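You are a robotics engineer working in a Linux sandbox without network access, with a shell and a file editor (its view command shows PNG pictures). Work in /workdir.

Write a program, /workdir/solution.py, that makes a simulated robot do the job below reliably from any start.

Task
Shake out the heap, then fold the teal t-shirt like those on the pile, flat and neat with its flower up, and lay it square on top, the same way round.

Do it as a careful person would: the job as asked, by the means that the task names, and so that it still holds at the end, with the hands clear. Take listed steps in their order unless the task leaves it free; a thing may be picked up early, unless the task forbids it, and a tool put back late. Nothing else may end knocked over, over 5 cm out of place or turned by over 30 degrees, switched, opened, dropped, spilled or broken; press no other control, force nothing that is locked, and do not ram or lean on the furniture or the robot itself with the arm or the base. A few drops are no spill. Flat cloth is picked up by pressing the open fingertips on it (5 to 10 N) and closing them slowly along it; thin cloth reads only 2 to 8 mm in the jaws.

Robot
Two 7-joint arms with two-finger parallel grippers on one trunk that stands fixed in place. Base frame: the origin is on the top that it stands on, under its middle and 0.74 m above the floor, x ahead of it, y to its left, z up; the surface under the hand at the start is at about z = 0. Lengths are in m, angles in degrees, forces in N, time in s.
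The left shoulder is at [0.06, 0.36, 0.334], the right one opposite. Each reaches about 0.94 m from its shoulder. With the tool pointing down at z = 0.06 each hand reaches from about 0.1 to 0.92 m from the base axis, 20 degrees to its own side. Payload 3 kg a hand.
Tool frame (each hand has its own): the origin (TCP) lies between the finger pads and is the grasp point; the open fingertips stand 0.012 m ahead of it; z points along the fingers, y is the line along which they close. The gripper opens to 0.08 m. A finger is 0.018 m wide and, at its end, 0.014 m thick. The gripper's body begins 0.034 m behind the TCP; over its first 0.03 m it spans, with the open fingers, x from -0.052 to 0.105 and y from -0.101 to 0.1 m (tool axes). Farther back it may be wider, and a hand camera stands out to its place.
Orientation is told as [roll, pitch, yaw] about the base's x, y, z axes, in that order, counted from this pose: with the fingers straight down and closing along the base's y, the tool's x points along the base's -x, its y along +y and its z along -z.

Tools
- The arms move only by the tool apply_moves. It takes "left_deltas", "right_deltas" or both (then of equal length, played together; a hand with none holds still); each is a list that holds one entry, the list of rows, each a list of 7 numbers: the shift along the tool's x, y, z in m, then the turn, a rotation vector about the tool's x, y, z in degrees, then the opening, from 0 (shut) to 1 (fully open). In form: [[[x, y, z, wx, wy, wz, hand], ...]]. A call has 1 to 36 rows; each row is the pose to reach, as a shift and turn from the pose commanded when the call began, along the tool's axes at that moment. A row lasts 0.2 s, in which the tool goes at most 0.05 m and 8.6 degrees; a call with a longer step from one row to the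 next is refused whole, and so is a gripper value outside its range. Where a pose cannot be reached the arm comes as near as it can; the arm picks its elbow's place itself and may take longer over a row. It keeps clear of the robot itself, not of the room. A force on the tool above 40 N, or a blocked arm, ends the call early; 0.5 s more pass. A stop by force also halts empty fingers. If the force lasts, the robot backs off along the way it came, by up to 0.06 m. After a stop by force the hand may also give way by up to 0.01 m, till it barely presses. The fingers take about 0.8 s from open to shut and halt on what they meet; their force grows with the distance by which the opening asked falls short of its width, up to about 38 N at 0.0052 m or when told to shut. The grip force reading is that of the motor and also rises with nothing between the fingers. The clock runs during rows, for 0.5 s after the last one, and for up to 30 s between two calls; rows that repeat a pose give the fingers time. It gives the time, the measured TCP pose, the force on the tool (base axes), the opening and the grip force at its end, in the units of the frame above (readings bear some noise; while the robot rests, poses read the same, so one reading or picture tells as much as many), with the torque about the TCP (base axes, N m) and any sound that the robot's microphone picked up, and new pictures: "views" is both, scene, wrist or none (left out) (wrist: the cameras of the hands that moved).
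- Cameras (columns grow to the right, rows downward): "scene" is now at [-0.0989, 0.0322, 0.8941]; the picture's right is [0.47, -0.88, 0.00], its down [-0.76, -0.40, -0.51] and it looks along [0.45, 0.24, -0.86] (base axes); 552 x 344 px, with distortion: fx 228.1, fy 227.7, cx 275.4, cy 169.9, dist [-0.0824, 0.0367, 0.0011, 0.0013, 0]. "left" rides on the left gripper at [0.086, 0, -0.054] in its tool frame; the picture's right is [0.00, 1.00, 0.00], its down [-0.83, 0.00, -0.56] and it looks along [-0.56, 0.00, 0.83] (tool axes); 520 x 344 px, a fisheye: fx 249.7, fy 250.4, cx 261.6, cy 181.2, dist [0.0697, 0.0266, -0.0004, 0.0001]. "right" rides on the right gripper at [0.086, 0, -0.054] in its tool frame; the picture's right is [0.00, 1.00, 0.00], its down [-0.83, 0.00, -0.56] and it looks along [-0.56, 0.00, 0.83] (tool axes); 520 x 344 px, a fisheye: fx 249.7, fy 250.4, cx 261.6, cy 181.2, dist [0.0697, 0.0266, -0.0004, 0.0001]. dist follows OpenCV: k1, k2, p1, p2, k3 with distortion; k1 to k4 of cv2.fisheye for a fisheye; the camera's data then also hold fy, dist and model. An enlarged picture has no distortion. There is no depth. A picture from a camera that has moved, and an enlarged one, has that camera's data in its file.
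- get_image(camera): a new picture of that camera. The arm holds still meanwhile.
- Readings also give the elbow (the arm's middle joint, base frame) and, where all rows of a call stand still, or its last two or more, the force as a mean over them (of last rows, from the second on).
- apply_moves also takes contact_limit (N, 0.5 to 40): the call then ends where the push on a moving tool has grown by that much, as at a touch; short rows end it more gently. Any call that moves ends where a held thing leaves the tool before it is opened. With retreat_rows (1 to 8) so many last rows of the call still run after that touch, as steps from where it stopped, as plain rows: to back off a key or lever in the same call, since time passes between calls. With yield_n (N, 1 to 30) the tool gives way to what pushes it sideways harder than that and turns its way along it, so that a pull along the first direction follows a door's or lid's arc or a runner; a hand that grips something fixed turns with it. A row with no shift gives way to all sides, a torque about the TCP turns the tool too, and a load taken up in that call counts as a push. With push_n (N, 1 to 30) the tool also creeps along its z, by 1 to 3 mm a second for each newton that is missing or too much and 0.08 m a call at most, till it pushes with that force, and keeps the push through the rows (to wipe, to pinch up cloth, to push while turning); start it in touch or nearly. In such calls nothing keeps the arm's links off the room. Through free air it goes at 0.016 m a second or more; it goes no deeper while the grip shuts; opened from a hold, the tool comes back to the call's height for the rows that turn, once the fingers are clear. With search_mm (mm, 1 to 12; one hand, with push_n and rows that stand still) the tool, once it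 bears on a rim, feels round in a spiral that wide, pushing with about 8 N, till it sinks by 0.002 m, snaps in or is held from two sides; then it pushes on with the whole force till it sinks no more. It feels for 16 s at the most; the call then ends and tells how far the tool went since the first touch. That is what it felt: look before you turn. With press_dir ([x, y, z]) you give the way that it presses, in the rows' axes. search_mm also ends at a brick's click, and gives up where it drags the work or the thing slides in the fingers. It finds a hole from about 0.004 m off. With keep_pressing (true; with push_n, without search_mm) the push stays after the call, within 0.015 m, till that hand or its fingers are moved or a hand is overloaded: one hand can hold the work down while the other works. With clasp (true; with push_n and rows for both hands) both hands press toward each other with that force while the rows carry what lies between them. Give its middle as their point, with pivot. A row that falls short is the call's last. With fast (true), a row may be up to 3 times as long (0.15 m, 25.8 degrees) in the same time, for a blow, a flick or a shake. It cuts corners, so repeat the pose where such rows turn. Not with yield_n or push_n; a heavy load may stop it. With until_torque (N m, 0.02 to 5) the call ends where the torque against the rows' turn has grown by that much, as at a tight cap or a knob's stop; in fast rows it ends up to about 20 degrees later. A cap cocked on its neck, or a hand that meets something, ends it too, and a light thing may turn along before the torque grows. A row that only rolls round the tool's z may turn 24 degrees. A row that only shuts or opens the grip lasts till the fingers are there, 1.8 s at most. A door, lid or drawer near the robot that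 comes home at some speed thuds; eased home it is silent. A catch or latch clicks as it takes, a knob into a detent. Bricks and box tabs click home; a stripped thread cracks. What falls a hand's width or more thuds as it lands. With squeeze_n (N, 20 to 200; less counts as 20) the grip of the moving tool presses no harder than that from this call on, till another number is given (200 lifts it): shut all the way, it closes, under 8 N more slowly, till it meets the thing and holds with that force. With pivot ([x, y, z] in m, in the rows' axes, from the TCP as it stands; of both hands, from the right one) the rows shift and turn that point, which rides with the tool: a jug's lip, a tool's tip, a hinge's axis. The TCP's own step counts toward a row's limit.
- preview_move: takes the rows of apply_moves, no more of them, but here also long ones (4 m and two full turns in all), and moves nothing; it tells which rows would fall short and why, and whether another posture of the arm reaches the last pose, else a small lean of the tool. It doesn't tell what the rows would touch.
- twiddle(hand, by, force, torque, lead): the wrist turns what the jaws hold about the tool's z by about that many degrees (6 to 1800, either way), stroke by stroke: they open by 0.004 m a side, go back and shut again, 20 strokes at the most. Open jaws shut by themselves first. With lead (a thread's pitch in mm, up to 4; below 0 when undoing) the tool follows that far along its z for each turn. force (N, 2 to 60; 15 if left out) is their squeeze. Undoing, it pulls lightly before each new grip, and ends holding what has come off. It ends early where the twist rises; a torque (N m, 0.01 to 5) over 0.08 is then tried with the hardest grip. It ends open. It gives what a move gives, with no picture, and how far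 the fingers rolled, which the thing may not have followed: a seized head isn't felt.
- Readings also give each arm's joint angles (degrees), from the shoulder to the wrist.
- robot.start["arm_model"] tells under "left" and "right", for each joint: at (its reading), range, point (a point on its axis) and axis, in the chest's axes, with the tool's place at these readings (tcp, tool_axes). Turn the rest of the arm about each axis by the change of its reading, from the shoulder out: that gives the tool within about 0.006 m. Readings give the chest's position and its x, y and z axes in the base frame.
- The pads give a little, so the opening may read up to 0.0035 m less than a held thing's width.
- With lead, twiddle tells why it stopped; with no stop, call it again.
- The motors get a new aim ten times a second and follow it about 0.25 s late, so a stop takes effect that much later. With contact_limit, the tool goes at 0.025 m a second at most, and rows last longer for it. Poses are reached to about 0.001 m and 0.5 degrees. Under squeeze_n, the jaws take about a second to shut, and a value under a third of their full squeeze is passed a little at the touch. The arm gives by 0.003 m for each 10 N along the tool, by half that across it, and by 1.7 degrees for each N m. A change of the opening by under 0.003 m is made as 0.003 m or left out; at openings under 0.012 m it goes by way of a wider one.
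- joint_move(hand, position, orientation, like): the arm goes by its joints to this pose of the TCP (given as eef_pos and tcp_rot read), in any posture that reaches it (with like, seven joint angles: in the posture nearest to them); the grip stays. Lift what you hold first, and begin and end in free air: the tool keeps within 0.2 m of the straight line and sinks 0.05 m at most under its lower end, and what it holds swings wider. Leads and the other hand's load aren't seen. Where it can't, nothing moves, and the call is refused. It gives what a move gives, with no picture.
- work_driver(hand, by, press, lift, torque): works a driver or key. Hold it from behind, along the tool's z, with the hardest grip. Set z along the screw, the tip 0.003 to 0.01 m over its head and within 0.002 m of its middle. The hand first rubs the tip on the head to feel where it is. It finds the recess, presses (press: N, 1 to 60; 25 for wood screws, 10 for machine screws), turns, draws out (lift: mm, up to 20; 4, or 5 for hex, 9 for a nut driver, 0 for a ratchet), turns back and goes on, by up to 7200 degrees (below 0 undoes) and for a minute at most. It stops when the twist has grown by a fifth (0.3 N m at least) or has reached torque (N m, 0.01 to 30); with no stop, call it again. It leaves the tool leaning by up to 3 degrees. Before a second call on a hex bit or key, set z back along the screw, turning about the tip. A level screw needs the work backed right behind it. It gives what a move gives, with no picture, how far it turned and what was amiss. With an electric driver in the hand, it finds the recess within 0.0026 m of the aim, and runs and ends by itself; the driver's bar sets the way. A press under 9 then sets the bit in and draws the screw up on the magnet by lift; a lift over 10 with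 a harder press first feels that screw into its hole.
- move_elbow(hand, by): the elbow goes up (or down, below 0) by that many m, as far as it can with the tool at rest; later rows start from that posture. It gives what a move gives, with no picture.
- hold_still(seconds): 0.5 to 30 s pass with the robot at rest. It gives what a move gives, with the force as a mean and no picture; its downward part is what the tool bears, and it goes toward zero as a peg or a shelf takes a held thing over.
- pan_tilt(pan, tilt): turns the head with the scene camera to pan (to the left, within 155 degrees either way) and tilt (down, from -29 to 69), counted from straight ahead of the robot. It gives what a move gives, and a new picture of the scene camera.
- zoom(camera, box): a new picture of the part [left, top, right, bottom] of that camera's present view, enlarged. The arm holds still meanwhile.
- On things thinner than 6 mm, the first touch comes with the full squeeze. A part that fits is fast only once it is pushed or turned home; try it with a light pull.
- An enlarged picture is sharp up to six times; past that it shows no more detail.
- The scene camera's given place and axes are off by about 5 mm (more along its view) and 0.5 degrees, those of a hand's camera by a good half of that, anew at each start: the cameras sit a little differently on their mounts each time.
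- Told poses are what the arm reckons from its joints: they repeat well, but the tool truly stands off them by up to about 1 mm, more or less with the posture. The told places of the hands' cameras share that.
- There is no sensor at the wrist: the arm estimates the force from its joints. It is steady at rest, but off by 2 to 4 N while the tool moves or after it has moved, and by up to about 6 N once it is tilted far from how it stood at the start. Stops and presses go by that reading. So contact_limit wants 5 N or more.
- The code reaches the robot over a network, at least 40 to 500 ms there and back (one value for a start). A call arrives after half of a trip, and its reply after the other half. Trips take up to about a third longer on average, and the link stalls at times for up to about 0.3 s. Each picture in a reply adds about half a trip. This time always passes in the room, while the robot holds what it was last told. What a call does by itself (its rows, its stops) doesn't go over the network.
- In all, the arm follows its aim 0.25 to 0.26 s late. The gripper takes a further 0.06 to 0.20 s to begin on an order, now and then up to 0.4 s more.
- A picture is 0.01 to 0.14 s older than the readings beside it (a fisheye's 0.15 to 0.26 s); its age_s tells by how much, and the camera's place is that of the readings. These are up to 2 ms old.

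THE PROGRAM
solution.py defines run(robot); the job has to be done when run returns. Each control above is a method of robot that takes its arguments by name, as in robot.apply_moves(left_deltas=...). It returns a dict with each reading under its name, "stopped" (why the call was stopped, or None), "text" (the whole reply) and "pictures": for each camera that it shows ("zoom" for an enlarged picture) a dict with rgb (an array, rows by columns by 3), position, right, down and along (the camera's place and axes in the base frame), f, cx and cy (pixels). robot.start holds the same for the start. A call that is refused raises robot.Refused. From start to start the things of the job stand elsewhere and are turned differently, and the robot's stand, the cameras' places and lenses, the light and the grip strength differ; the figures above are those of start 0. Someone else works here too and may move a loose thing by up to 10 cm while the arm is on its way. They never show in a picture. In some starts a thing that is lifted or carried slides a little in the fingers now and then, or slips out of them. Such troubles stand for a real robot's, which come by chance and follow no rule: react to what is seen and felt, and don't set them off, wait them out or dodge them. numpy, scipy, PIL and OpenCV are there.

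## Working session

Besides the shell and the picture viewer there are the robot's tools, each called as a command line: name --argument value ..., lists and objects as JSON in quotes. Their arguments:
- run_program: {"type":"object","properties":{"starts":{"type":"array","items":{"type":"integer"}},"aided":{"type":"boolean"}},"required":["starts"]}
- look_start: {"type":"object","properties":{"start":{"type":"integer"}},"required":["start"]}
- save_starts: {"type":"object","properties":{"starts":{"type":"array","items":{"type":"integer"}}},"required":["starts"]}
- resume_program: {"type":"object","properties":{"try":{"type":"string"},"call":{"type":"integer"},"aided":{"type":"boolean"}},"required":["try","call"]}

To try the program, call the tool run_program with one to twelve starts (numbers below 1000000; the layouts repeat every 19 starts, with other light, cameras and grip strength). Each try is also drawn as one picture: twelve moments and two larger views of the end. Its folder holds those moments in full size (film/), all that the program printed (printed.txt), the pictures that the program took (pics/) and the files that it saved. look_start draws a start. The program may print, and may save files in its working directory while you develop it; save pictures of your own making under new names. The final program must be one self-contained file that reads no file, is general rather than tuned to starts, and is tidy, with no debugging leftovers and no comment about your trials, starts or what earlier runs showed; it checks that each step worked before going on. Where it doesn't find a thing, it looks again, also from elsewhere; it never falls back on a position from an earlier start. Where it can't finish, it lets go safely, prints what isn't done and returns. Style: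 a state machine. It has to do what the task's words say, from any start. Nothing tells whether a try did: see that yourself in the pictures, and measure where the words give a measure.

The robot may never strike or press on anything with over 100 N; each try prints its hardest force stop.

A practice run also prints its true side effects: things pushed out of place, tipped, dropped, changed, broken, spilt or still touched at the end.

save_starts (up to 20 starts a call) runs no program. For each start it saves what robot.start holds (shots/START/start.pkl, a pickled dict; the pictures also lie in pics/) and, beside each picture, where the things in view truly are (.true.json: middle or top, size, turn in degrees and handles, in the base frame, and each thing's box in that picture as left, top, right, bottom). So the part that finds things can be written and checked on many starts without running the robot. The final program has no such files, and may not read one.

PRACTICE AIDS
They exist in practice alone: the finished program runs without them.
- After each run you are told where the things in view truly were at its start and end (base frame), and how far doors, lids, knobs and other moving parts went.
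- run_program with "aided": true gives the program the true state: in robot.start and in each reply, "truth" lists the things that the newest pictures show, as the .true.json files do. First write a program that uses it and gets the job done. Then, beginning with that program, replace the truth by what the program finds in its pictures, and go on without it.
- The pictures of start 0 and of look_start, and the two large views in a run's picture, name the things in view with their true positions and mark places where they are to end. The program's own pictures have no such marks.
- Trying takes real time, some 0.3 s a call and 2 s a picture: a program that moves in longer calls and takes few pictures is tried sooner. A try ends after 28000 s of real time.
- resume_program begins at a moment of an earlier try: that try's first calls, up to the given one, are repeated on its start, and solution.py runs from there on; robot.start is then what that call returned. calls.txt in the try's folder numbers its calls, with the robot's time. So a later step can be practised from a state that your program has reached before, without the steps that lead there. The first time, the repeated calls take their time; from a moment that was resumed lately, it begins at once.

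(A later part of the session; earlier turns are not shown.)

```bash
cd /workdir; sed -n 1,420p src/p3.py
```

```text
# ---------------------------------------------------------------- ways for the cloth

def laying_curve(first, last, depth):
    """Places for a held edge that set the hanging cloth's low end down at first and draw it out toward last."""
    shares = ((0.0, 1.08), (0.02, 1.0), (0.125, 0.84), (0.45, 0.51), (0.775, 0.19), (1.0, 0.0))
    stretch = max(1.0, depth / np.linalg.norm(last - first))
    return [at(first + min(1.0, stretch * along) * (last - first), 0.025 + high * (depth - 0.025)) for along, high in shares]


def flap_arc(start, end):
    """Places for a held edge that turn a flap over from start to end."""
    top = 0.35 * np.linalg.norm(end - start)
    return [at(start + (0.5 - 0.5 * math.cos(math.pi * s)) * (end - start),
               0.014 + 0.011 * s + top * abs(math.sin(math.pi * s)) ** 0.8) for s in (0.15, 0.3, 0.5, 0.7, 0.85, 1.0)]


def drawbar(packet, held):
    """A packet follows its held point like a trailer: the step to that point from the one that does not slide sideways."""
    lever = held - packet.point(0.45 * packet.length)
    return lever * (1 + (packet.length ** 2 + packet.width ** 2) / (12 * lever @ lever))


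def trailing(bar, places):
    """A packet's spin at each of the places after the first that its held point passes, and the hardest steering."""
    way, spins, steering = angle_of(bar), [], 0.0
    for step in np.diff(places, axis=0):
        off = wrap(angle_of(step) - way)
        way += off - math.degrees(2 * math.atan(math.tan(math.radians(off) / 2) * math.exp(-math.hypot(*step) / math.hypot(*bar))))
        spins.append(way - angle_of(bar))
        steering = max(steering, abs(off))
    return spins, steering


def towing_track(packet, held, goal, posts, far):
    """The (place, spin) for the held point of a packet that draw it to the goal, and its room to posts (x, y, radius).

    The packet is to end up straight also if it follows more promptly, as it does with its front lifted.
    """
    to, wanted = goal.point(*packet.local(held)), wrap(angle_of(goal.along) - angle_of(packet.along))
    bar, distance = drawbar(packet, held), np.linalg.norm(to - held)
    s, tracks = 1 - np.linspace(1, 0, 13)[:, None] ** 1.2, []
    for first, last, lead, trail in itertools.product(range(-50, 51, 10), range(-30, 31, 5), (0.2, 0.45), (0.25, 0.45, 0.65)):
        knots = [held, held + lead * distance * turned(unit(bar), first), to - trail * distance * turned(unit(bar), wanted + last), to]
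        places = np.hstack([(1 - s) ** 3, 3 * s * (1 - s) ** 2, 3 * s * s * (1 - s), s ** 3]) @ knots
        (spins, steering), (prompt, _) = trailing(bar, places), trailing(0.6 * bar, places)
        error = max(abs(spins[-1] - wanted), abs(prompt[-1] - wanted))
        tracks.append((5 * error + 0.2 * steering + max(0.0, steering - 45), list(zip(places[1:], spins))))
    best = math.inf, None, 0.0
    for cost, track in sorted(tracks, key=lambda t: t[0]):
        if cost > best[0]:
            break
        frames = [packet.moved(held, *point) for point in track]
        room = min(min((f.outside(posts) - posts[:, 2]).min(), far - f.corners()[:, 0].max()) for f in frames)
        best = min(best, (cost + 1000 * max(0.0, 0.02 - room), track, room), key=lambda t: t[0])
    return best[1:]


# ---------------------------------------------------------------- the job

BODY_LENGTH = 0.44
SLEEVE_SPAN = 0.41
PACKET_HEIGHT = 0.021
ROUNDING = 0.014
EASY = 10.0
LEANS = [np.zeros(2)] + [size * heading(way) for size in (12, 24) for way in range(0, 360, 45)]
ALL_YAWS = range(-150, 181, 30)


class Missed(Trouble):
    """A pinch came up empty; the shirt lies as it did."""


class Job:
    """The state machine: each state does one step, checks it and returns the next state."""

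    def __init__(self, robot):
        self.rig = Rig(robot)
        self.room = self.rig.room
        self.middle = self.reach = 0.0
        self.holder = self.grips = None
        self.passes = self.spreads = self.nudges = self.stackings = 0
        self.shirt = self.patch = self.chest = None
        self.packet = self.flower = self.ears = self.goal = None
        self.sides_left = []

    def run(self):
        state, troubles, misses = self.survey, 0, 0
        while state:
            try:
                state, misses = state(), 0
            except (Trouble, ValueError, IndexError, cv2.error) as trouble:
                print(f"{state.__name__}: {trouble}")
                troubles += 1
                if troubles > 20 or self.stackings > 3:
                    return self.give_up()
                misses += 1
                if not isinstance(trouble, Missed) or misses > 2:
                    state = self.recover
        print("The shirt lies folded on the pile.")

    # ------------------------------------------------------------ ways and looks

    def home(self, hand):
        return np.array([0.42, 0.34 + 0.3 * self.middle if hand == "left" else self.middle - 0.36, 0.36]), down()

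    @staticmethod
    def backed_off(place, axes):
        return place - 0.07 * axes[:, 2], axes

    def lean(self, hand, place):
        """How the wrist has to lean at a place: out near the shoulder, and back near the far edge."""
        out = place[:2] - self.rig.arms[hand].shoulder
        lean = unit(out) * np.interp(np.linalg.norm(out), [0.15, 0.2, 0.27, 0.34, 0.72, 0.86], [42, 33, 18, 0, 0, -22])
        return lean - np.interp(self.room.far - place[0], [0.05, 0.21], [32, 0]) * AHEAD[:2]

    def best(self, offers, purpose):
        ways = self.rig.choose(offers)
        if ways is None and self.rig.raise_elbows(offers):
            ways = self.rig.choose(offers)
        if ways is None:
            raise Trouble(f"there is no room to {purpose}")
        return ways

    def ways_home(self, hand):
        """Offers of ways to the home pose: first clear of the spot, then straight or as the joints would go."""
        arm, (place, axes), home = self.rig.arms[hand], self.rig.pose[hand], self.home(hand)
        rise = 0.05 * UP * (place[2] < 0.13)
        out = at(unit(place[:2] - arm.shoulder), 0.0)
        shares = np.array([0.25, 0.5, 0.75])
        offers = []
        for shift, righted in itertools.product((
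                0 * UP, 0.1 * UP, -0.1 * AHEAD, 0.12 * UP - 0.08 * AHEAD, 0.08 * (UP + out), 0.25 * UP, 0.12 * SIDE[hand] * ACROSS,
                0.12 * (SIDE[hand] * ACROSS - AHEAD), 0.15 * (UP + out)), (0.0, 0.7)[:1 + (-0.97 < axes[2, 2] < -0.6)]):
            clear = place + rise + shift, blend(axes, down(yaw_of(axes)), righted)
            joints = arm.solve(self.rig.joints(hand)[None], clear[0][None], clear[1][None], 20)[0][0]
            swing = arm.tool_at(np.outer(1 - shares, joints) + np.outer(shares, arm.upright(*home)))
            straight = [(clear[0] + s * (home[0] - clear[0]), blend(clear[1], home[1], s)) for s in shares]
            mixed = [(p, r) for (p, _), (_, r) in zip(straight, swing)]
            offers += [(cost + 100 * np.linalg.norm(shift), [clear, *way, (*home, 1.0)])
                       for cost, way in ((0, straight), (3, mixed), (6, swing))]
        return offers

    def park(self, hands=HANDS):
        """Brings the hands home: together along easy ways if there are such, else one by one and by their joints."""
        rig = self.rig
        away = [h for h in hands if np.linalg.norm(rig.place(h) - self.home(h)[0]) > 0.01]
        together = away and rig.choose({h: self.ways_home(h) for h in away}, EASY)
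        if together:
            rig.move(together, speed=0.4)
        for hand in sorted(away, key=lambda h: not rig.clear_swing(h, rig.arms[h].upright(*self.home(h)))):
            for points in (1, 2, 3, 5):
                if rig.swing(hand, *self.home(hand)):
                    break
                offers = [(cost, way[:points]) for cost, way in self.ways_home(hand)]
                rig.move(self.best({hand: offers}, "bring a hand home"), speed=0.4)
        if shut := [h for h in away if rig.grip[h] < 1.0]:
            rig.set_jaws(shut, JAW)

    def overhead(self, spot, height, yaws=(90, -90), aside=0.0):
        """A hand camera's picture of a spot from above, and one from so far aside; that hand then goes home."""
        rig = self.rig
        for hand in sorted(HANDS, key=lambda h: abs(np.linalg.norm(spot[:2] - rig.arms[h].shoulder) - 0.45)):
            offers = []
            for yaw, tilt, step in itertools.product(yaws, (22, 10, 34, 46, -2), {aside, -aside}):
                axes = down(yaw, tilt)
                sight = axes @ turn(ACROSS, -22)[:, 2]
                place = spot + sight * height / sight[2] - axes @ HAND_CAMERA
                stands = [(place, axes, 1.0), (place + step * axes[:, 1],)][:1 + bool(aside)]
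                offers.append((abs(tilt - 22) + 0.02 * abs(yaw + 45 * SIDE[hand]), stands + [self.home(hand)]))
            if way := rig.choose({hand: offers}):
                views = []
                for stand in way[hand][:-1]:
                    rig.move({hand: [stand]}, speed=0.4, rest=1)
                    views.append(rig.picture(hand))
                self.park([hand])
                return views
        raise Trouble("there is no room to look from above")

    def look_at_shirt(self, spot, height=0.52, yaws=(90, -90), z=0.006):
        """The shirt as it lies on the free top, about a spot."""
        for _ in range(2):
            found = patches(self.overhead(at(spot, 0.0), height, yaws)[0], z, self.room.bounds(), self.room.pile)
            if found and found[0].whole:
                return found[0]
            spot, height = found[0].centre if found else spot, height + 0.06
        raise Trouble("the shirt is not to be seen")

    def seen(self, spot):
        """The newest picture's patch of the shirt if nothing has been done to it since, or else a new one."""
        patch, self.patch = self.patch or self.look_at_shirt(spot), None
        return patch

    # ------------------------------------------------------------ pinching and laying

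    def pinch_offer(self, cost, spot, axes, onward, floor=0.0):
        """An offer of a way down to a pinch, on by some places or poses, and back off."""
        low = at(spot, floor + tip_height(axes)), axes
        way = [self.backed_off(*low), low] + [point if isinstance(point, tuple) else (point, axes) for point in onward]
        return cost, way + [self.backed_off(*way[-1])]

    @staticmethod
    def attitudes(yaws, tilts=(0, 10, -10, 20, -20, 30, 40)):
        """(cost, axes) for each (cost, yaw), tilted as need be."""
        return [(cost + 0.5 * abs(tilt), down(yaw, tilt)) for (cost, yaw), tilt in itertools.product(yaws, tilts)]

    @staticmethod
    def yaws_across(direction, skews=(0, 12, -12, 24, -24)):
        """(cost, yaw) for jaws that close along a direction, either way round."""
        return [(abs(skew), wrap(angle_of(direction) + flip + skew)) for flip in (90, -90) for skew in skews]

    def scoops(self, out, roll):
        """(cost, axes) for jaws that close over an edge that faces the way out, with the outer finger lower."""
        return [(cost, turn(at(left_of(out), 0.0), roll) @ axes)
                for cost, axes in self.attitudes(self.yaws_across(out, [0]), (0, 15, -15, 30, 45))]

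    def pinch(self, ways, opening, inward=None, thickness=0.008):
        """Presses the open fingertips on the cloth at each way's second point and closes them slowly along it.

        At an edge the hand follows the closing jaws by the step inward, so that the outer finger scoops the edge up.
        """
        rig, share = self.rig, opening / JAW
        starts = {h: (p + thickness * r[:, 2] / r[2, 2], r) for h, (_, (p, r), *_) in ways.items()}
        rig.move({h: [(*way[0], share)] for h, way in ways.items()}, speed=0.4)
        rig.move({h: [start] for h, start in starts.items()}, speed=0.2)
        paths = {}
        for hand, (place, axes) in starts.items():
            shift = 0.001 * axes[:, 0]
            if inward is not None:
                shift = np.linalg.norm(inward) * at(unit(axes[:2, 1] * (axes[:2, 1] @ inward)), 0.0)
            closing = [(place + shift * min(1, k / 4) + 0.0003 * (k % 2) * axes[:, 0], axes, max(0.0, share * (1 - k / 4)))
                       for k in range(1, 7)]
            paths[hand] = [(place, axes, share)] * 6 + closing
        rig.play(paths, push_n=7)
        if not all(rig.holds(h) for h in ways):
            self.let_go(list(ways))
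            raise Missed("a pinch came up empty")

    def let_go(self, hands, opening=0.028, sweep=(0.0, 0.0)):
        """Opens the jaws, brushes the freed edge on by the step sweep, and draws the hands back."""
        rig = self.rig
        rig.set_jaws(hands, opening)
        offers = {h: [] for h in hands}
        for hand, share, retreat in itertools.product(hands, (1.0, 0.6, 0.0), (0.0, 0.03, 0.06)):
            end = rig.place(hand) + share * at(sweep, 0.0)
            offers[hand].append((60 * (1 - share) + 150 * retreat, [(end,), self.backed_off(end - retreat * AHEAD, rig.axes(hand))]))
        if ways := rig.choose(offers):
            rig.move(ways, speed=0.2)
        self.park(hands)

    def laying(self, apart, depth, first, last, lift=(), spin=0.0):
        """The hands' ways to hang the cloth over first and to lay it out to last.

        They go there by the places in lift and turn by spin; apart is the step from the right hand to the left.
        """
        self.rig.raise_elbows(HANDS, 25)
        for stretch in (1.0, 0.8, 0.6):
            offers = {h: [] for h in HANDS}
            for hand, twist, extra in itertools.product(HANDS, (0, 25, -25, 50, -50, 80, -80), LEANS):
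                aside, held = SIDE[hand] * apart / 2, self.rig.axes(hand)
                way = [(p, leaning(yaw_of(held) + spin + twist, self.lean(hand, p) + extra))
                       for p in laying_curve(last + stretch * (first - last) + aside, last + aside, depth)]
                place, axes = way.pop()
                way.append((at(place, max(place[2], tip_height(axes, 0.04) + 0.008)), axes))
                way[:0] = [(p[hand], blend(held, way[0][1], k / len(lift))) for k, p in enumerate(lift)]
                cost = 0.3 * abs(twist) + 0.5 * np.linalg.norm(extra) + max(0.0, -extra @ unit(aside))
                offers[hand].append((cost, way + [(at(place, tip_height(axes) + 0.003),), self.backed_off(*way[-1])]))
            if ways := self.rig.choose(offers):
                return {h: w[:len(lift) + 1] for h, w in ways.items()}, {h: w[len(lift) + 1:-2] for h, w in ways.items()}
        raise Trouble("there is no room to lay the shirt out")

    def lay(self, ways):
        rig = self.rig
        rig.move(ways, speed=0.2, ease=3)
        self.grips = {h: rig.place(h)[:2] for h in HANDS}
        self.let_go(HANDS, 0.04)

    def shake(self, hands):
        rig = self.rig
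        rises = (-0.08, -0.08, 0.0, 0.0, -0.08, -0.08, 0.0, 0.0)
        rig.play({h: [(rig.place(h) + rise * UP, rig.axes(h), 0.0) for rise in rises] for h in hands}, fast=True)

    def on_axis(self, x, span=0.0):
        """The spot x ahead in the middle of the free top, with room beside the pile for hands that are a span apart."""
        return np.array([x, min(self.middle, self.room.pile.corners()[:, 1].min() - 0.05 - span / 2)])

    @staticmethod
    def pair(centre, apart, z):
        return {h: at(centre + SIDE[h] * apart / 2, z) for h in HANDS}

    # ------------------------------------------------------------ states: finding things

    def survey(self):
        """Measures the top's edges and finds the pile."""
        rig, room = self.rig, self.room
        self.park()
        views = []
        for pan, tilt in ((45, 58), (0, 62), (25, 45), (-35, 62), (70, 62)):
            views.append(rig.head_view(pan, tilt))
            far, left = table_edges(views)
            if left and len(views) > 1:
                break
        else:
            raise Trouble("the edges of the top are not to be seen")
        room.far, room.left = far, left
        seen = [p for pic in views for p in patches(pic, 0.04, room.bounds())]
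        seen.sort(key=lambda p: (as_folded(p) is None, -p.centre[1]))
        spots = [p.centre for p in seen if as_folded(p)][:1]
        if not spots and left > 0.65:
            spots.append(np.array([0.2, 0.55]))
        for spot in spots + [p.centre for p in seen] + [np.array([0.45, y]) for y in np.arange(-0.4, left - 0.15, 0.3)]:
            if self.measure_pile(spot):
                return self.grab
        raise Trouble("the pile is not to be seen")

    def measure_pile(self, spot):
        """Finds the pile near a spot and, at first, how many shirts high it is."""
        room = self.room
        z = (room.pile_top or 2 * PACKET_HEIGHT) - ROUNDING
        for height in (0.34, 0.44):
            views = self.overhead(at(spot, z), height, ALL_YAWS, 0.0 if room.pile else 0.13)
            found = [p for p in patches(views[0], z, room.bounds())
                     if np.linalg.norm(p.centre - spot) < (0.13 if room.pile else 0.25) and as_folded(p)]
            if not found:
                continue
            top = room.pile_top or PACKET_HEIGHT * max(2, round(flower_height(found[0], views[1], room.bounds()) / PACKET_HEIGHT + 0.3))
            patch = Patch(views[0], found[0].outline, top - ROUNDING)
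            if pile := as_folded(patch):
                room.pile, room.pile_top = pile, top
                self.chest = pile.length - pile.local(patch.flower())[0]
                self.middle = min(0.0, pile.corners()[:, 1].min() - 0.215)
                return True
        return False

    def find_shirt(self):
        """Where to take hold of the loose shirt, and the height of what it lies on."""
        room = self.room
        for pan, tilt in ((0, 62), (45, 58), (-40, 62)):
            found = patches(self.rig.head_view(pan, tilt), 0.03, room.bounds(), room.pile)
            if found and found[0].area > 0.005:
                break
        for spot in [p.centre for p in found[:1]] + [room.pile.middle(), self.on_axis(0.4)]:
            found = patches(self.overhead(at(spot, 0.03), 0.42, ALL_YAWS)[0], 0.03, room.bounds(), room.pile)
            if found and found[0].area > 0.003:
                return found[0].thickest(), 0.0
        return room.pile.middle(), room.pile_top

    # ------------------------------------------------------------ states: shaking out

    def hang_place(self, z):
        return at(self.on_axis(min(0.45, self.room.far - 0.29)), z)

    def grab(self):
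        """Takes the heap by its top, or else pinches the shirt wherever it lies."""
        rig = self.rig
        self.park()
        spot, floor = self.find_shirt()
        attitudes = self.attitudes([(0.1 * abs(yaw), yaw) for yaw in ALL_YAWS])
        for hand in sorted(HANDS, key=lambda h: abs(np.linalg.norm(spot - rig.arms[h].shoulder) - 0.52)):
            offers = [(cost, [(at(spot, 0.2), axes), (at(spot, floor + 0.02 + tip_height(axes)),), (at(spot, 0.3),),
                              self.home(hand)]) for cost, axes in attitudes]
            ways = rig.choose({hand: offers})
            if ways:
                break
        else:
            raise Trouble("the shirt lies out of reach")
        above = ways[hand][0]
        rig.move({hand: [above]}, speed=0.4, rest=1)
        found = patches(rig.picture(hand), floor + 0.04, self.room.bounds(), None if floor else self.room.pile)
        if not any(p.covers(spot[None])[0] for p in found):
            raise Missed("the shirt is no longer under the hand")
        if self.holder is None:
            rig.move({hand: [(at(spot, floor + 0.055),)]})
            rig.set_jaws([hand], 0.0)
        if not rig.holds(hand):
            self.pinch({hand: self.pinch_offer(0, spot, above[1], [], floor)[1]}, 0.05, thickness=0.015)
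        self.holder = hand
        return self.hang

    def hang(self):
        """Lifts what one hand holds over the free top and shakes it."""
        rig, hand = self.rig, self.holder
        (place, axes), top = rig.pose[hand], self.hang_place(0.66)
        offers = []
        for yaw, out, lean in itertools.product(range(-90, 91, 30), (0.0, 0.06), (0, 25, 50)):
            up = at(place + out * AHEAD, max(place[2], 0.3))
            via = at((up + top) / 2 + (0.03 + out) * AHEAD, max(place[2], 0.5))
            last = leaning(yaw, lean * unit(rig.arms[hand].shoulder - top[:2]))
            offers.append((0.1 * abs(wrap(yaw - yaw_of(axes))) + 0.2 * abs(yaw + 45 * SIDE[hand]) + 100 * out + 0.3 * lean,
                           [(up,), (via, blend(axes, last, 0.5)), (top, last)]))
        rig.move(self.best({hand: offers}, "lift the shirt"), speed=0.35, ease=4)
        self.shake([hand])
        rig.head_view(angle_of(top + 0.1 * AHEAD), 50)
        self.passes = self.spreads = 0
        return self.take_lowest

    def take_lowest(self):
        """The free hand takes the lowest tip of the hanging shirt."""
        rig, hand = self.rig, OTHER[self.holder]
        grip, scene = rig.place(self.holder), rig.close_view()
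        outline = hanging_outline(scene, grip)
        if outline is None or not rig.holds(self.holder):
            raise Trouble("nothing hangs from the hand")
        low = np.clip(on_plane(scene, outline, grip, AHEAD)[:, 2].min() + 0.04, grip[2] - 0.45, grip[2] - 0.2)
        for rise in (0.0, 0.09, -0.06, 0.04):
            offers = []
            for azimuth, pitch in itertools.product((105, 90, 120, 75, 60), (15, 0, -12)):
                axes = level(-azimuth * SIDE[hand], pitch)
                stand = at(grip, low + rise + 0.003 * (15 - pitch)) - 0.19 * axes[:, 2] * [1, 1, 0]
                step = 0.05 * axes[:, 1] * np.sign(axes[0, 1])
                offers.append((0.2 * abs(azimuth - 100) + 0.6 * (15 - pitch),
                               [(stand + step, axes, 1.0), (stand - step,), (at(grip, low),)]))
            way = rig.choose({hand: offers})
            if way is None:
                continue
            views = []
            for point in way[hand][:2]:
                rig.move({hand: [point]}, speed=0.4, rest=1, views="wrist")
                views.append(rig.now["pictures"][hand])
```

```bash
cd /workdir; sed -n 421,840p src/p3.py
```

```text
            tip = lowest_tip(rig.close_view(), *views, grip)
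            if tip is not None and self.take_tip(hand, tip):
                self.passes += 1
                self.reach = grip[2] - tip[2]
                if self.passes > 5:
                    raise Trouble("the shirt does not come to hang by its corners")
                return self.spread_by_corners if self.passes > 1 and self.reach > 0.385 else self.pass_over
        raise Trouble("the lowest tip was not caught")

    def take_tip(self, hand, tip):
        rig = self.rig
        offers = []
        for azimuth, pitch in itertools.product((105, 90, 120, 75, 60), (15, 0, -12)):
            axes = level(-azimuth * SIDE[hand], pitch)
            change = Rotation.from_matrix(rig.axes(hand).T @ axes).magnitude()
            offers.append((30 * change, [(tip - 0.09 * axes[:, 2], axes), (tip + 0.003 * axes[:, 2],)]))
        way = rig.choose({hand: offers})
        if way is None:
            return False
        rig.move(way, ease=1)
        rig.set_jaws([hand], 0.0)
        if not rig.holds(hand):
            rig.move({hand: [(rig.place(hand) - 0.14 * rig.axes(hand)[:, 2], None, 1.0)]})
        return rig.holds(hand)

    def pass_over(self):
        """The lower hand rises with its tip, and the upper one lets go."""
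        rig, old, new = self.rig, self.holder, OTHER[self.holder]

        def beside(hand, out, z):
            return self.hang_place(z) + out * SIDE[hand] * ACROSS

        offers = {old: [], new: []}
        for azimuth in (100, 85, 115, 70):
            cost, lets, takes = 0.3 * abs(azimuth - 100), -azimuth * SIDE[old], -azimuth * SIDE[new]
            offers[old].append((cost, [(beside(old, 0.13, 0.58), level(lets, -50)), (beside(old, 0.12, 0.63), level(lets, -10))]))
            offers[new].append((cost, [(beside(new, 0.07, 0.53), level(takes, 0)), (beside(new, 0.0, 0.78), level(takes, -20))]))
        rig.move(self.best(offers, "change hands"), speed=0.35, ease=3)
        rig.set_jaws([old], JAW)
        self.holder = new
        rig.move({old: [(beside(old, 0.21, 0.58),), (beside(old, 0.2, 0.42),)]}, speed=0.35, rest=2)
        return self.take_lowest

    # ------------------------------------------------------------ states: spreading

    def spread_by_corners(self):
        """Draws the two held corners apart and lays the shirt out, so that its free sleeve trails."""
        rig, span = self.rig, self.reach + 0.05
        first = min(0.58, self.room.far - 0.15)
        halfway = self.pair(self.on_axis(first - 0.08, span), (span - 0.08) * ACROSS[:2], 0.45)
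        rig.move(self.best({h: [(0.3 * abs(azimuth - 100), [(halfway[h], level(-azimuth * SIDE[h], -50))])
                                for azimuth in (100, 115, 130, 85, 70)] for h in HANDS}, "open the shirt"), speed=0.35)
        hang, lay = self.laying(span * ACROSS[:2], 0.28, self.on_axis(first, span), self.on_axis(max(0.25, first - 0.29), span))
        rig.move(hang, speed=0.3, ease=3)
        self.lay(lay)
        return self.examine

    def examine(self):
        """Goes on by the hem of what was laid out if that lies open, or else by the sleeves."""
        self.patch = self.look_at_shirt(self.on_axis(self.grips["left"][0] + 0.14))
        far = table_edges([self.patch.pic])[0]
        if far and abs(far - self.room.far) < 0.03:
            self.room.far = far
        self.shirt = open_hem(self.patch)
        self.spreads += 1
        if self.spreads > 4:
            raise Trouble("the hem does not come to lie open")
        return self.spread_by_hem if self.shirt else self.spread_by_sleeves

    def lay_anew(self, spots, span, depth, first, last, spin=0.0):
        """Pinches the shirt at two spots, hangs it by them, turns it by spin and lays it out from first to last."""
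        lift = [{h: at(spots[h], 0.1) for h in HANDS}, self.pair(self.on_axis(min(0.43, self.room.far - 0.27)), (span - 0.04) * ACROSS[:2], 0.33)]
        if spin:
            lift += [self.pair(self.hang_place(0.0)[:2], span * heading(90 + spin * share), depth + 0.07) for share in (0.33, 0.67)]
        attitudes = self.attitudes([(0.15 * abs(yaw + spin / 3), yaw) for yaw in range(-90, 91, 30)])
        self.pinch(self.best({h: [self.pinch_offer(cost, spots[h], axes, [p[h] for p in lift[:2]]) for cost, axes in attitudes]
                              for h in HANDS}, "pinch the sleeves"), 0.04)
        hang, lay = self.laying(span * heading(90 + spin), depth, first, last, lift, spin)
        self.rig.move(hang, speed=0.3, ease=4, rest=3)
        self.lay(lay)

    def spread_by_sleeves(self):
        """Pinches the trailing tip and the held corner that is farther from it, and lays the shirt out by them."""
        patch = self.seen(self.on_axis(self.grips["left"][0] + 0.14))
        tip = patch.edge[np.argmax(patch.edge[:, 0])]
        keeper = max(HANDS, key=lambda h: np.linalg.norm(self.grips[h] - tip))
        held = patch.edge[np.argmax(patch.edge[:, 1] * SIDE[keeper] - 0.5 * np.abs(patch.edge[:, 0] - self.grips[keeper][0]))]
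        spots = {h: p + 0.025 * patch.inward(p) for h, p in ((keeper, held), (OTHER[keeper], tip))}
        span = min(SLEEVE_SPAN, np.linalg.norm(spots["left"] - spots["right"]) + 0.05)
        first = min(0.62, self.room.far - 0.1)
        self.lay_anew(spots, span, 0.35, self.on_axis(first, span), self.on_axis(max(0.22, first - 0.36), span))
        return self.examine

    def spread_by_hem(self):
        """Hangs the shirt by its hem, shakes it and lays it down away from the robot, the same side up."""
        rig, patch = self.rig, self.seen(self.shirt.point(0.2))
        shirt = self.shirt = as_body(patch, self.shirt.along, 0.16) or open_hem(patch)
        self.spreads += 1
        if shirt is None or self.spreads > 9:
            raise Trouble("the shirt does not come to lie flat")
        ways = self.ways_by_hem(*(shirt.point(patch.end(shirt, edge + inward) + 0.018, edge + inward)
                                  for edge, inward in zip(patch.sides(shirt, 0.03), (0.028, -0.028))))
        if ways is None and self.grips is None:
            raise Trouble("there is no room to pinch the hem")
        if ways is None:
            self.patch = patch
            return self.spread_by_sleeves
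        self.pinch(ways, 0.04)
        rig.move({h: way[2:-1] for h, way in ways.items()}, ease=3)
        self.shake(HANDS)
        last = self.on_axis(np.clip(self.room.far - 0.085, 0.57, 0.68))
        hang, lay = self.laying((rig.place("left") - rig.place("right"))[:2], BODY_LENGTH - 0.015, last - 0.42 * AHEAD[:2], last)
        rig.move(hang, ease=4, rest=2)
        self.lay(lay)
        self.shirt = Frame(last, -AHEAD[:2])
        return self.check_flat

    def ways_by_hem(self, left, right):
        """The hands' ways to pinch the hem at two spots and to hang it across before the robot, or None."""
        shirt, spots, apart, top = self.shirt, {"left": left, "right": right}, left - right, self.hang_place(0.0)[:2]
        spin = wrap(90.0 - angle_of(apart))
        if abs(spin) > 120:
            return None
        lift = []
        for k, (centre, z) in enumerate(((shirt.point(0.07), 0.11), (shirt.point(0.16), 0.33), (top, 0.48), (top, 0.54))):
            step = turned(apart, spin * k / 3)
            lift.append(self.pair((min(centre[0], self.room.far - 0.16 - abs(step[0]) / 2), centre[1]), step, z))
        offers = {h: [] for h in HANDS}
        for hand, (cost, axes) in itertools.product(HANDS, self.attitudes(self.yaws_across(apart, (0, 15, -15, 35, -35, 60, -60)))):
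            yaw = yaw_of(axes) + spin
            if abs(yaw) < 135:
                poses = [(places[hand], blend(axes, down(np.clip(yaw, -75, 75)), k / 3)) for k, places in enumerate(lift)]
                offers[hand].append(self.pinch_offer(cost + max(0.0, abs(yaw) - 75), spots[hand], axes, poses))
        return self.rig.choose(offers)

    def check_flat(self):
        """Checks that the shirt lies face down at its full length, with the collar in the middle."""
        patch = self.patch = self.look_at_shirt(self.shirt.point(0.2))
        shirt = as_body(patch, self.shirt.along, 0.2)
        if patch.flower_area > 0.0015:
            return self.turn_over
        if shirt is None:
            return self.spread_by_shoulders
        us, vs = shirt.local(patch.edge)
        neck = vs[us > shirt.length - 0.025]
        neck = (neck.min() + neck.max()) / 2
        shoulders = np.ptp(patch.sides(shirt, shirt.length - 0.08))
        if patch.flower_area > 0.0003 or shirt.length < BODY_LENGTH - 0.025 or abs(neck) > 0.03 or shoulders < 0.28:
            return self.spread_by_shoulders
        shirt.along = unit(shirt.point(shirt.length, neck) - shirt.origin)
        self.shirt, self.sides_left = shirt, [1.0, -1.0]
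        return self.fold_side

    def shoulders(self):
        """The spots where the hands take the shirt that lies with its hem away from the robot, and their span."""
        patch = self.seen(self.shirt.point(0.2))
        us, vs = self.shirt.local(patch.edge)
        tips = {h: patch.edge[np.argmax(np.where(np.abs(vs) < 0.19, us - SIDE[h] * vs, -1))] for h in HANDS}
        spots = {h: tip + 0.025 * patch.inward(tip) for h, tip in tips.items()}
        return spots, np.linalg.norm(spots["left"] - spots["right"])

    def spread_by_shoulders(self):
        """Lets the hem hang free and lays the shirt out again."""
        first = min(0.63, self.room.far - 0.09)
        self.lay_anew(*self.shoulders(), 0.38, self.on_axis(first), self.on_axis(max(0.22, first - 0.4)))
        return self.examine

    def turn_over(self):
        """Lays the shirt on its face, across the top, where its hem can be taken from the other side."""
        first = self.on_axis(min(0.42, self.room.far - 0.31)) + 0.16 * ACROSS[:2]
        last = np.array([first[0], max(first[1] - 0.36, -0.33)])
        self.lay_anew(*self.shoulders(), 0.38, first, last, -90.0)
        self.shirt, self.grips = Frame(first, -ACROSS[:2]), None
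        self.patch = self.look_at_shirt(self.shirt.point(0.17), yaws=ALL_YAWS)
        return self.spread_by_hem

    # ------------------------------------------------------------ states: folding

    def crease(self, u):
        """How far from the middle the side folds run: they close in toward the hem, which goes underneath."""
        return self.room.pile.width / 2 + np.interp(u, [0.0, self.shirt.length], [-0.004, 0.0])

    def side_offers(self, patch, side, hands, leans, inset):
        """Offers for one hand to turn over the sleeve, taken so far within its edge, and for the other the hem corner."""
        shirt, offers = self.shirt, {h: [] for h in hands}
        inward = -side * left_of(shirt.along)
        stations = (shirt.length - 0.105, inset, 0.03), (max(0.03, shirt.origin[0] - self.room.far + 0.093), 0.0, 0.021)
        for hand, (u, within, short) in zip(hands, stations):
            edge = side * patch.sides(shirt, u)[side > 0] - within
            spot = shirt.point(u, side * (edge - 0.005))
            arc = flap_arc(spot + 0.012 * inward, shirt.point(u, side * (2 * self.crease(u) - edge + short)))
            for lean, (cost, axes) in itertools.product(leans, self.attitudes(self.yaws_across(inward))):
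                last = leaning(0.0, lean * unit(self.rig.arms[hand].shoulder - arc[-1][:2])) @ TOOL_DOWN @ axes
                poses = [(p + 0.0003 * lean * k / 5 * UP, blend(axes, last, k / 5)) for k, p in enumerate(arc)]
                offers[hand].append(self.pinch_offer(cost + 0.5 * lean, spot, axes, poses))
        return offers

    def fold_side(self):
        """Folds one side in, by its hem corner and its sleeve."""
        shirt, side = self.shirt, self.sides_left[0]
        patch = self.seen(shirt.middle())
        inward = -side * left_of(shirt.along)
        order = HANDS if inward[1] > 0 else HANDS[::-1]
        for inset, leans, hands in itertools.product((0.0, 0.025, 0.05), ((0,), (0, 15, 30)), (order, order[::-1])):
            if ways := self.rig.choose(self.side_offers(patch, side, hands, leans, inset)):
                break
        else:
            raise Trouble("there is no room to fold the side")
        self.pinch(ways, 0.035, 0.012 * inward)
        self.rig.move({h: way[2:-1] for h, way in ways.items()}, speed=0.15)
        self.let_go(HANDS, sweep=0.02 * inward)
        self.patch = self.look_at_shirt(shirt.middle())
        steps = np.linspace(0.03, shirt.length - 0.05, 12)
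        errors = [side * self.patch.sides(shirt, u)[side > 0] - self.crease(u) for u in steps]
        if np.abs(errors).max() > 0.035:
            raise Trouble("a side fold is not straight")
        self.sides_left.pop(0)
        return self.fold_side if self.sides_left else self.fold_half

    def fold_half(self):
        """Lifts the shirt by its shoulders, which draws the hem away from the wall, and lays them over the hem."""
        rig, shirt = self.rig, self.shirt
        patch = self.seen(shirt.middle())
        onward, top = -shirt.along, shirt.local(patch.edge)[0].max()
        right, left = patch.sides(shirt, top - 0.05)
        across, half = (left + right) / 2, (left - right) / 2 - 0.016
        back = Frame(shirt.point(top, across), onward)
        spots = {h: back.point(patch.end(back, half * SIDE[h]) + 0.012, half * SIDE[h]) for h in HANDS}
        hem = Frame(shirt.point(patch.end(shirt, across) + 0.125, np.mean(patch.sides(shirt, 0.17))), shirt.along)
        overhang = np.clip(2 * self.room.pile.length + 0.024 - top + patch.end(shirt, across), 0.02, 0.038)
        over = ((-0.15, 0.195), (-0.1, 0.155), (-0.05, 0.1), (-0.015, 0.052), (0.0, 0.036), (0.04, 0.036))
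        offers = {h: [] for h in HANDS}
        for hand, skew, pitch in itertools.product(HANDS, (0, 15, 30, 45, 60), (-20, 0, 15, 30)):
            places = [at(spots[hand] + s * onward, z) for s, z in ((0.02, 0.12), (0.035, 0.255))]
            places += [at(hem.point(0.047 - overhang - s, -half * SIDE[hand]), z) for s, z in over]
            for cost, axes in self.scoops(turned(shirt.along, -skew * SIDE[hand]), 5):
                poses = [(p, turn(ACROSS, -pitch * np.interp(k, [1, 5], [0, 1])) @ axes) for k, p in enumerate(places)]
                offers[hand].append(self.pinch_offer(2 * cost + 0.3 * abs(skew - 15) + 0.4 * pitch, spots[hand], axes, poses, 0.003))
        ways = self.best(offers, "fold the collar over")
        self.pinch(ways, 0.038, 0.012 * onward, 0.01)
        rig.move({h: way[2:4] for h, way in ways.items()}, speed=0.15, rest=2, views="wrist")
        ends = [p.end(hem, v) for h in HANDS for p in patches(rig.now["pictures"][h], 0.005, self.room.bounds(), self.room.pile)[:1]
                for v in (-0.02, 0.0, 0.02)]
        ends = [u for u in ends if abs(u) < 0.06]
        shift = at(np.median(ends or [0.0]) * hem.along, 0.0)
        rig.move({h: [(p + shift, r) for p, r in way[4:-2]] for h, way in ways.items()}, speed=0.15)
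        self.let_go(HANDS, sweep=0.04 * onward)
        self.packet, self.goal = Frame(hem.point(0.2) + shift[:2], onward, 0.22), None
        return self.check_packet

    def check_packet(self):
        """Checks that the packet has its flower up and is as square and as large as those on the pile."""
        pile, spot, self.packet = self.room.pile, self.packet.middle(), None
        patch = self.look_at_shirt(spot, 0.38, ALL_YAWS, PACKET_HEIGHT)
        packet, flowers = as_folded(patch), patch.flowers()
        if not (packet and flowers):
            raise Trouble("the packet is not square")
        if max(abs(packet.length - pile.length - 0.002), abs(packet.width - pile.width - 0.004)) > 0.018:
            raise Trouble("the packet is not of the pile's size")
        if abs(packet.length - packet.local(flowers[0][0])[0] - self.chest + 0.008) > 0.022:
            raise Trouble("the collar does not lie flat")
        sides = np.array([patch.sides(packet, u) for u in np.arange(0.02, packet.length - 0.035, 0.01)])
        if ((sides - np.median(sides, 0)) * [-1, 1]).max() > 0.012:
            raise Trouble("something sticks out of the packet")
        if not self.measure_pile(pile.middle()):
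            raise Trouble("the pile is not to be seen")
        pile, edge = self.room.pile, np.column_stack(packet.local(patch.edge))
        self.packet, self.nudges = packet, 0
        self.flower = packet.local(flowers[0][0]), flowers[0][1] - angle_of(packet.along)
        self.ears = {side: (edge[np.argmax(edge @ [-1, side])], -45 * side) for side in (1, -1)}
        self.ears.update({2 * side: ((0.15, patch.sides(packet, 0.15)[side > 0]), -90 * side) for side in (1, -1)})
        self.goal = Frame(pile.point((pile.length - packet.length) / 2 + 0.005), pile.along, packet.length, packet.width)
        return self.tow

    # ------------------------------------------------------------ states: stacking

    def ear(self, packet, name):
        """A point by which the jaws can hold the packet, and the way into it: at the fold (1, -1) or a side (2, -2)."""
        place, angle = self.ears[name]
        bite = turned(packet.along, angle)
        return packet.point(*place) + 0.011 * bite, bite

    def misfits(self, packet):
        """How far the corners of the packet are from their places, along and across the pile."""
        return np.abs(np.subtract(self.goal.local(packet.corners()), self.goal.local(self.goal.corners())))

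    def drawing_way(self, ear, track):
        """A hand and its way to pinch the packet by an ear and to draw it along a track; None if there is no room.

        On the way the ear is held high, so that the packet comes onto the pile without pushing it along.
        """
        room, top, (held, bite) = self.room, self.room.pile_top, self.ear(self.packet, ear)
        floor = top - 0.004 if room.pile.outside(held) < 0.01 else 0.0
        heights = [min(np.interp(np.linalg.norm(p - track[-1][0]), [0.0, 0.075], [top + 0.03, top + 0.105]),
                       np.interp(room.pile.outside(p), [0.0, 0.03, 0.12], [top + 0.105, top + 0.05, 0.03]),
                       floor + 0.028 + 0.6 * np.linalg.norm(p - held)) for p, _ in track]
        for hand in sorted(HANDS, key=lambda h: np.linalg.norm(track[-1][0] - self.rig.arms[h].shoulder)):
            offers = []
            for skew, share, twist in itertools.product((0, 20, -20, 40, -40), (0.0, 0.5, 1.0), (0, 25, -25)):
                spot = held + 0.006 * turned(bite, skew)
                for cost, axes in self.scoops(-turned(bite, skew), 8):
                    onward = [at(spot, floor + 0.028)] + [
                        (at(place, z), leaning(0.0, share * self.lean(hand, place)) @ TOOL_DOWN @ turn(UP, spin + twist * k / len(track)) @ axes)
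                        for k, ((place, spin), z) in enumerate(zip(track, heights))]
                    offers.append(self.pinch_offer(cost + 0.3 * abs(skew) + 0.8 * abs(twist) + 10 * share, spot, axes, onward, floor + 0.004))
            for clearance in (0.022, 0.01, 0.0):
                room.pile_top = top + clearance
                ways = self.rig.choose({hand: offers})
                room.pile_top = top
                if ways:
                    return hand, ways[hand]
        return None

    def draw(self, ear, track):
        """Draws the packet along a track by an ear; tells whether there was room for that."""
        rig, packet, (held, bite) = self.rig, self.packet, self.ear(self.packet, ear)
        hand, way = self.drawing_way(ear, track) or (None, None)
        if hand is None:
            return False
        self.pinch({hand: way}, 0.045, 0.018 * bite, 0.016)
        try:
            rig.move({hand: way[2:-1]}, speed=0.15)
        finally:
            place, spin = min([(held, 0.0)] + track, key=lambda point: np.linalg.norm(point[0] - rig.place(hand)[:2]))
            self.packet = packet.moved(held, place, spin)
        self.let_go([hand], 0.04)
        return True

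    def tow(self):
        """Draws the packet onto the pile by the corner of its fold that points there.

        Where the robot's feet are in the way, it stops short by as much as a pull on the other corner will make good.
        """
        packet, goal = self.packet, self.goal
        side = int(np.sign(packet.local(goal.middle())[1]))
        posts = np.array([at(arm.shoulder, FOOT) for arm in self.rig.arms.values()] + [MAST[0, [0, 1, 3]]])
        pull = unit(drawbar(goal, self.ear(goal, -side)[0]))
        for short in (0.0, 0.04, 0.07, 0.1, 0.125):
            stage = goal.moved(goal.origin, goal.origin - short * pull + 0.005 * goal.along, 0.0)
            track, room = towing_track(packet, self.ear(packet, side)[0], stage, posts, self.room.far)
            if room > -0.005 and self.draw(side, track):
                return self.check_stack
        raise Trouble("there is no room to bring the packet to the pile")

    def check_stack(self):
        """Finds the packet on the pile by its flower, and checks that it lies square with nothing sticking out."""
        packet, top, (place, petal) = self.packet, self.room.pile_top, self.flower
        self.packet, expected = None, packet.point(*place)
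        pic = self.overhead(at(expected, top), 0.38, ALL_YAWS)[0]
        stack = min(patches(pic, top + 0.01, self.room.bounds()), key=lambda p: np.linalg.norm(p.centre - expected))
        flowers = [f for f in Patch(pic, stack.outline, top + PACKET_HEIGHT).flowers() if np.linalg.norm(f[0] - expected) < 0.06]
        if not flowers:
            raise Trouble("the flower does not lie smooth")
        middle, spin = min(flowers, key=lambda f: np.linalg.norm(f[0] - expected))
        packet = packet.moved(expected, middle + 0.005 * packet.along, (spin - petal - angle_of(packet.along) + 36) % 72 - 36)
        if self.nudges < 3 and self.misfits(packet).max() > 0.019 and self.pulls(packet):
            self.packet = packet
            return self.nudge
        if self.misfits(packet).max() > 0.03 or self.goal.outside(stack.edge).max() > 0.03:
            self.stackings += 1
            raise Trouble("the packet does not lie square on the pile")
        return None

    def pulls(self, packet):
        """The (ear, track) of straight pulls that would bring the packet clearly nearer to its place, the best first."""
        found = []
        for ear in self.ears:
            held, options = self.ear(packet, ear)[0], []
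            bar = drawbar(packet, held)
            for steering, length in itertools.product(range(-50, 51, 10), np.arange(0.01, 0.2 if abs(ear) == 1 else 0.055, 0.005)):
                places = held + np.linspace(0, length, 5)[:, None] * turned(unit(bar), steering)
                track = list(zip(places[1:], trailing(bar, places)[0]))
                options.append((np.linalg.norm(self.misfits(packet.moved(held, *track[-1]))), ear, track))
            found.append(min(options, key=lambda option: option[0]))
        return [pull[1:] for pull in sorted(found) if pull[0] < 0.75 * np.linalg.norm(self.misfits(packet))]

    def nudge(self):
        """Pulls the packet the rest of its way."""
        self.nudges += 1
        if not any(self.draw(*pull) for pull in self.pulls(self.packet)):
            self.nudges = 3
        return self.check_stack

    # ------------------------------------------------------------ states: trouble

    def recover(self):
        """Goes on with the packet if there is one, else from one hand's hold of the shirt or from wherever that lies."""
        rig = self.rig
        self.patch = None
        holding = [h for h in HANDS if rig.holds(h) and not self.packet][:1]
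        free = [h for h in HANDS if h not in holding]
        rig.set_jaws(free, 0.03)
        self.park(free)
        if self.room.pile is None:
            return self.survey
        if holding:
            self.holder = holding[0]
            return self.hang
        if self.packet:
            return self.check_stack if self.goal and self.room.pile.outside(self.packet.corners()).min() < 0.02 else self.check_packet
        self.measure_pile(self.room.pile.middle())
        return self.grab

    def give_up(self):
        try:
            self.rig.set_jaws(HANDS, JAW)
            self.park()
        except Trouble as trouble:
            print(f"The hands could not be drawn back: {trouble}")
        print("Not done: the shirt does not lie folded on the pile.")


def run(robot):
    Job(robot).run()
```

```bash
cd /workdir; cat dev/hook2.py; echo ------; cat dev/trace.py; echo ------; cat dev/rs.py; echo -----; cat dev/stop.py; echo ----; cat dev/lg.sh; cat dev/all.sh
```

```text
import time as _time, json as _json, builtins as _b
_T0 = _time.time()
_call = Rig.call
_LOG = open('log.txt', 'w')
_N = [0]
def _r(x):
    if isinstance(x, (np.ndarray, np.floating, float)): return np.round(x, 3).tolist()
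    if isinstance(x, Frame): return 'Frame(%s %.0fdeg %.3fx%.3f)' % (np.round(x.origin, 3).tolist(), angle_of(x.along), x.length, x.width)
    if isinstance(x, dict): return {k: _r(v) for k, v in x.items()}
    if isinstance(x, (list, tuple)): return [_r(v) for v in x]
    return x
def log(*a):
    _b.print(*[_r(x) for x in a], file=_LOG, flush=True)
def print(*a):
    _b.print(*a); log('PRINT', *a)
def _traced(self, tool, **o):
    r = _call(self, tool, **o)
    _N[0] += 1
    if 'left_eef_pos' in r and tool not in ('get_image', 'pan_tilt'):
        f = lambda v: ' '.join('%.3f' % x for x in v)
        g = lambda v: ' '.join('%.0f' % x for x in v)
        notes = [l[:420] for l in r['text'].split('\n') if any(w in l for w in ('leant', 'stopped', 'short', 'sound', 'thud', 'could not', 'near as', 'reach', 'slower', 'longer'))]
        n = len((o.get('left_deltas') or o.get('right_deltas') or [[]])[0])
        log('#%d %s n=%d t=%.1f w=%.0f' % (_N[0], tool[:5], n, r['t'], _time.time() - _T0),
              *['| %s %s F %s w %.4f q %s' % (h[0], f(r[h + '_eef_pos']), ' '.join('%.1f' % x for x in r[h + '_contact_force']), r[h + '_gripper_width'], g(r[h + '_joint angles'])) for h in HANDS if h + '_deltas' in o or o.get('hand') == h], *(['!!'] + notes if notes else []))
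    t = [t for t in r.get('truth') or [] if t['name'] == 'teal t-shirt']
    if t and r.get('pictures'):
        log('#%d TRUE' % _N[0], _json.dumps({k: v for k, v in t[0].items() if k not in ('name', 'box', 'boxes', 'centre')}, separators=(',', ':')))
    return r
Rig.call = _traced
def _state(name):
    f = getattr(Job, name)
    def g(self):
        log('STATE', name, 'after call', _N[0], 'wall %.0f' % (_time.time() - _T0))
        return f(self)
    g.__name__ = name
    setattr(Job, name, g)
for _n in _STATES: _state(_n)
def _logged(name, show=lambda a, r: r):
    f = globals()[name]
    def g(*a, **k):
        r = f(*a, **k); log('  ', name, show(a, r)); return r
    globals()[name] = g
_logged('table_edges'); _logged('flower_height'); _logged('lowest_tip')
_af = as_folded
def as_folded(p):
    r = _af(p)
    if p.pic.get('model') == 'fisheye': log('   as_folded', r, p.flower(), p.flower_area * 1e4, p.area)
    return r
_logged('open_hem', lambda a, r: (r, r and a[0].seam(r)))
_ab = as_body
def as_body(patch, toward, reach):
    r = _ab(patch, toward, reach)
    if reach > 0.17: log('   as_body', r, 'flower', patch.flower_area * 1e4, 'area', patch.area)
    return r
------
_let = Job.let_go
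def _let2(self, hands, *a, **k):
    log('   let_go', {h: (self.rig.place(h), yaw_of(self.rig.axes(h)), self.rig.axes(h)[:, 2]) for h in hands})
    return _let(self, hands, *a, **k)
Job.let_go = _let2
_pinch = Job.pinch
def _pinch2(self, ways, *a, **k):
    log('   pinch', {h: (w[1][0], yaw_of(w[1][1]), w[1][1][:, 2]) for h, w in ways.items()})
    return _pinch(self, ways, *a, **k)
Job.pinch = _pinch2
_pulls = Job.pulls
def _pulls2(self, packet):
    r = _pulls(self, packet)
    log('   goal', self.goal, 'packet', packet, 'spin %.1f' % wrap(angle_of(packet.along) - angle_of(self.goal.along)), 'misfit', self.misfits(packet).max(), 'pulls', [(e, t[-1]) for e, t in r])
    return r
Job.pulls = _pulls2
_pic = Rig.picture
def _pic2(self, camera):
    r = self.call('get_image', camera=camera)
    t = [(t['centre'], t['yaw']) for t in r.get('truth') or [] if 'yaw' in t]
    if t: log('   PILE', t)
    return r['pictures'][camera]
Rig.picture = _pic2
_mis = Job.misfits
def _mis2(self, packet):
    import sys
    if sys._getframe(1).f_code.co_name == 'check_stack': log('   STACK', packet, 'goal', self.goal, 'misfit', _mis(self, packet).max())
    return _mis(self, packet)
Job.misfits = _mis2
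_draw = Job.draw
def _draw2(self, ear, track):
    log('   draw', ear, [(p, round(s)) for p, s in track])
    return _draw(self, ear, track)
Job.draw = _draw2
------
_init = Job.__init__
def _init2(self, robot):
    robot.start.setdefault('arm_model', _MODEL)
    _init(self, robot)
Job.__init__ = _init2
_SET = {53: (0.645, 0.845, (0.007, 0.631), -30, 0.0, (0.323, -0.016)),
        42: (0.645, 0.845, (0.010, 0.585), -10, 0.0, (0.32, -0.01)),
        50: (0.745, 0.545, (0.136, 0.157), 7, -0.149, (0.391, -0.141)),
        40: (0.745, 0.845, (0.121, 0.505), 7, 0.0, (0.386, -0.018)),
        47: (0.745, 0.545, (0.147, 0.232), -16, -0.13, (0.394, -0.115))}
_TT = {53: 218.6, 42: 223.3, 50: 340.3, 40: 232.2, 47: 367.6}
def _setup(self):
    r = self.room
    r.far, r.left, o, a, self.middle, p = _SET[min(_TT, key=lambda k: abs(_TT[k] - self.rig.now['t']))]
    r.pile, r.pile_top, self.chest = Frame(np.array(o), heading(a), 0.222, 0.182), 0.042, 0.153
    self.packet = Frame(np.array(p), AHEAD[:2], 0.22)
    return self.check_packet
Job.survey = _setup
-----
def _stop(self):
    self.rig.picture('scene')
    return None
Job.recover = _stop
----
# usage: lg.sh run [from-state-regex] ; brief log without plain moves
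grep -v TRUE runs/$1/log.txt | grep -v -E "^#[0-9]+ (apply|joint|move_)[^!]*$" | cut -c1-${2:-230}
c=${1:-F}
(OMP_NUM_THREADS=1 python3 dev/mock.py $c 0 1 2 3 4 5 6 7 8 9 > /tmp/a.txt 2>&1 &  OMP_NUM_THREADS=1 python3 dev/mock.py $c 10 11 12 13 14 15 16 17 18 > /tmp/b.txt 2>&1; wait); cat /tmp/a.txt /tmp/b.txt | cut -c1-260
```

```bash
cd /workdir; ls runs | tail -32; for r in runs/03[1-3]_*; do echo == $r; grep -A3 "STATE check_packet" $r/log.txt | grep -v "^#" | head -3 | cut -c1-200;  grep -A8 "STATE check_packet" $r/log.txt | grep as_folded | head -1| cut -c1-200; done
```

```text
028_start2
028_start7
029_start8
030_start8
031_start40
031_start42
031_start44
031_start45
031_start47
031_start49
032_start38
032_start42
032_start43
032_start44
032_start45
032_start46
032_start48
032_start49
032_start50
032_start53
032_start54
032_start55
033_start38
033_start42
033_start44
033_start45
033_start50
033_start53
034_start53
035_start42
036_start47
037_start47
== runs/031_start40
STATE check_packet after call 98 wall 1237
   as_folded ['Frame([0.386, -0.018] 4deg 0.212x0.189)', [0.457, -0.008], 43.151, 0.035]
== runs/031_start42
== runs/031_start44
== runs/031_start45
STATE check_packet after call 134 wall 1752
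   as_folded ['Frame([0.421, -0.174] 1deg 0.224x0.238)', [0.506, -0.191], 34.08, 0.046]
== runs/031_start47
STATE check_packet after call 149 wall 1852
   as_folded ['Frame([0.394, -0.115] 3deg 0.218x0.190)', [0.473, -0.115], 43.673, 0.036]
== runs/031_start49
STATE check_packet after call 126 wall 1733
   as_folded ['Frame([0.405, 0.012] 2deg 0.216x0.232)', [0.475, 0.0], 38.227, 0.043]
== runs/032_start38
== runs/032_start42
== runs/032_start43
== runs/032_start44
== runs/032_start45
== runs/032_start46
== runs/032_start48
== runs/032_start49
== runs/032_start50
== runs/032_start53
== runs/032_start54
== runs/032_start55
== runs/033_start38
STATE check_packet after call 97 wall 1353
   as_folded None [0.472, -0.016] 40.136 0.037
== runs/033_start42
STATE check_packet after call 105 wall 1335
   as_folded Frame([0.316, 0.005] -1deg 0.221x0.189) [0.394, -0.005] 41.57 0.037
== runs/033_start44
== runs/033_start45
STATE check_packet after call 130 wall 1790
   as_folded Frame([0.434, -0.168] -1deg 0.230x0.210) [0.526, -0.181] 44.346 0.042
== runs/033_start50
STATE check_packet after call 134 wall 1978
   as_folded Frame([0.391, -0.141] 5deg 0.226x0.191) [0.476, -0.133] 38.045 0.038
== runs/033_start53
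STATE check_packet after call 103 wall 1389
   as_folded Frame([0.323, -0.016] 5deg 0.222x0.180) [0.398, -0.003] 45.851 0.035
```

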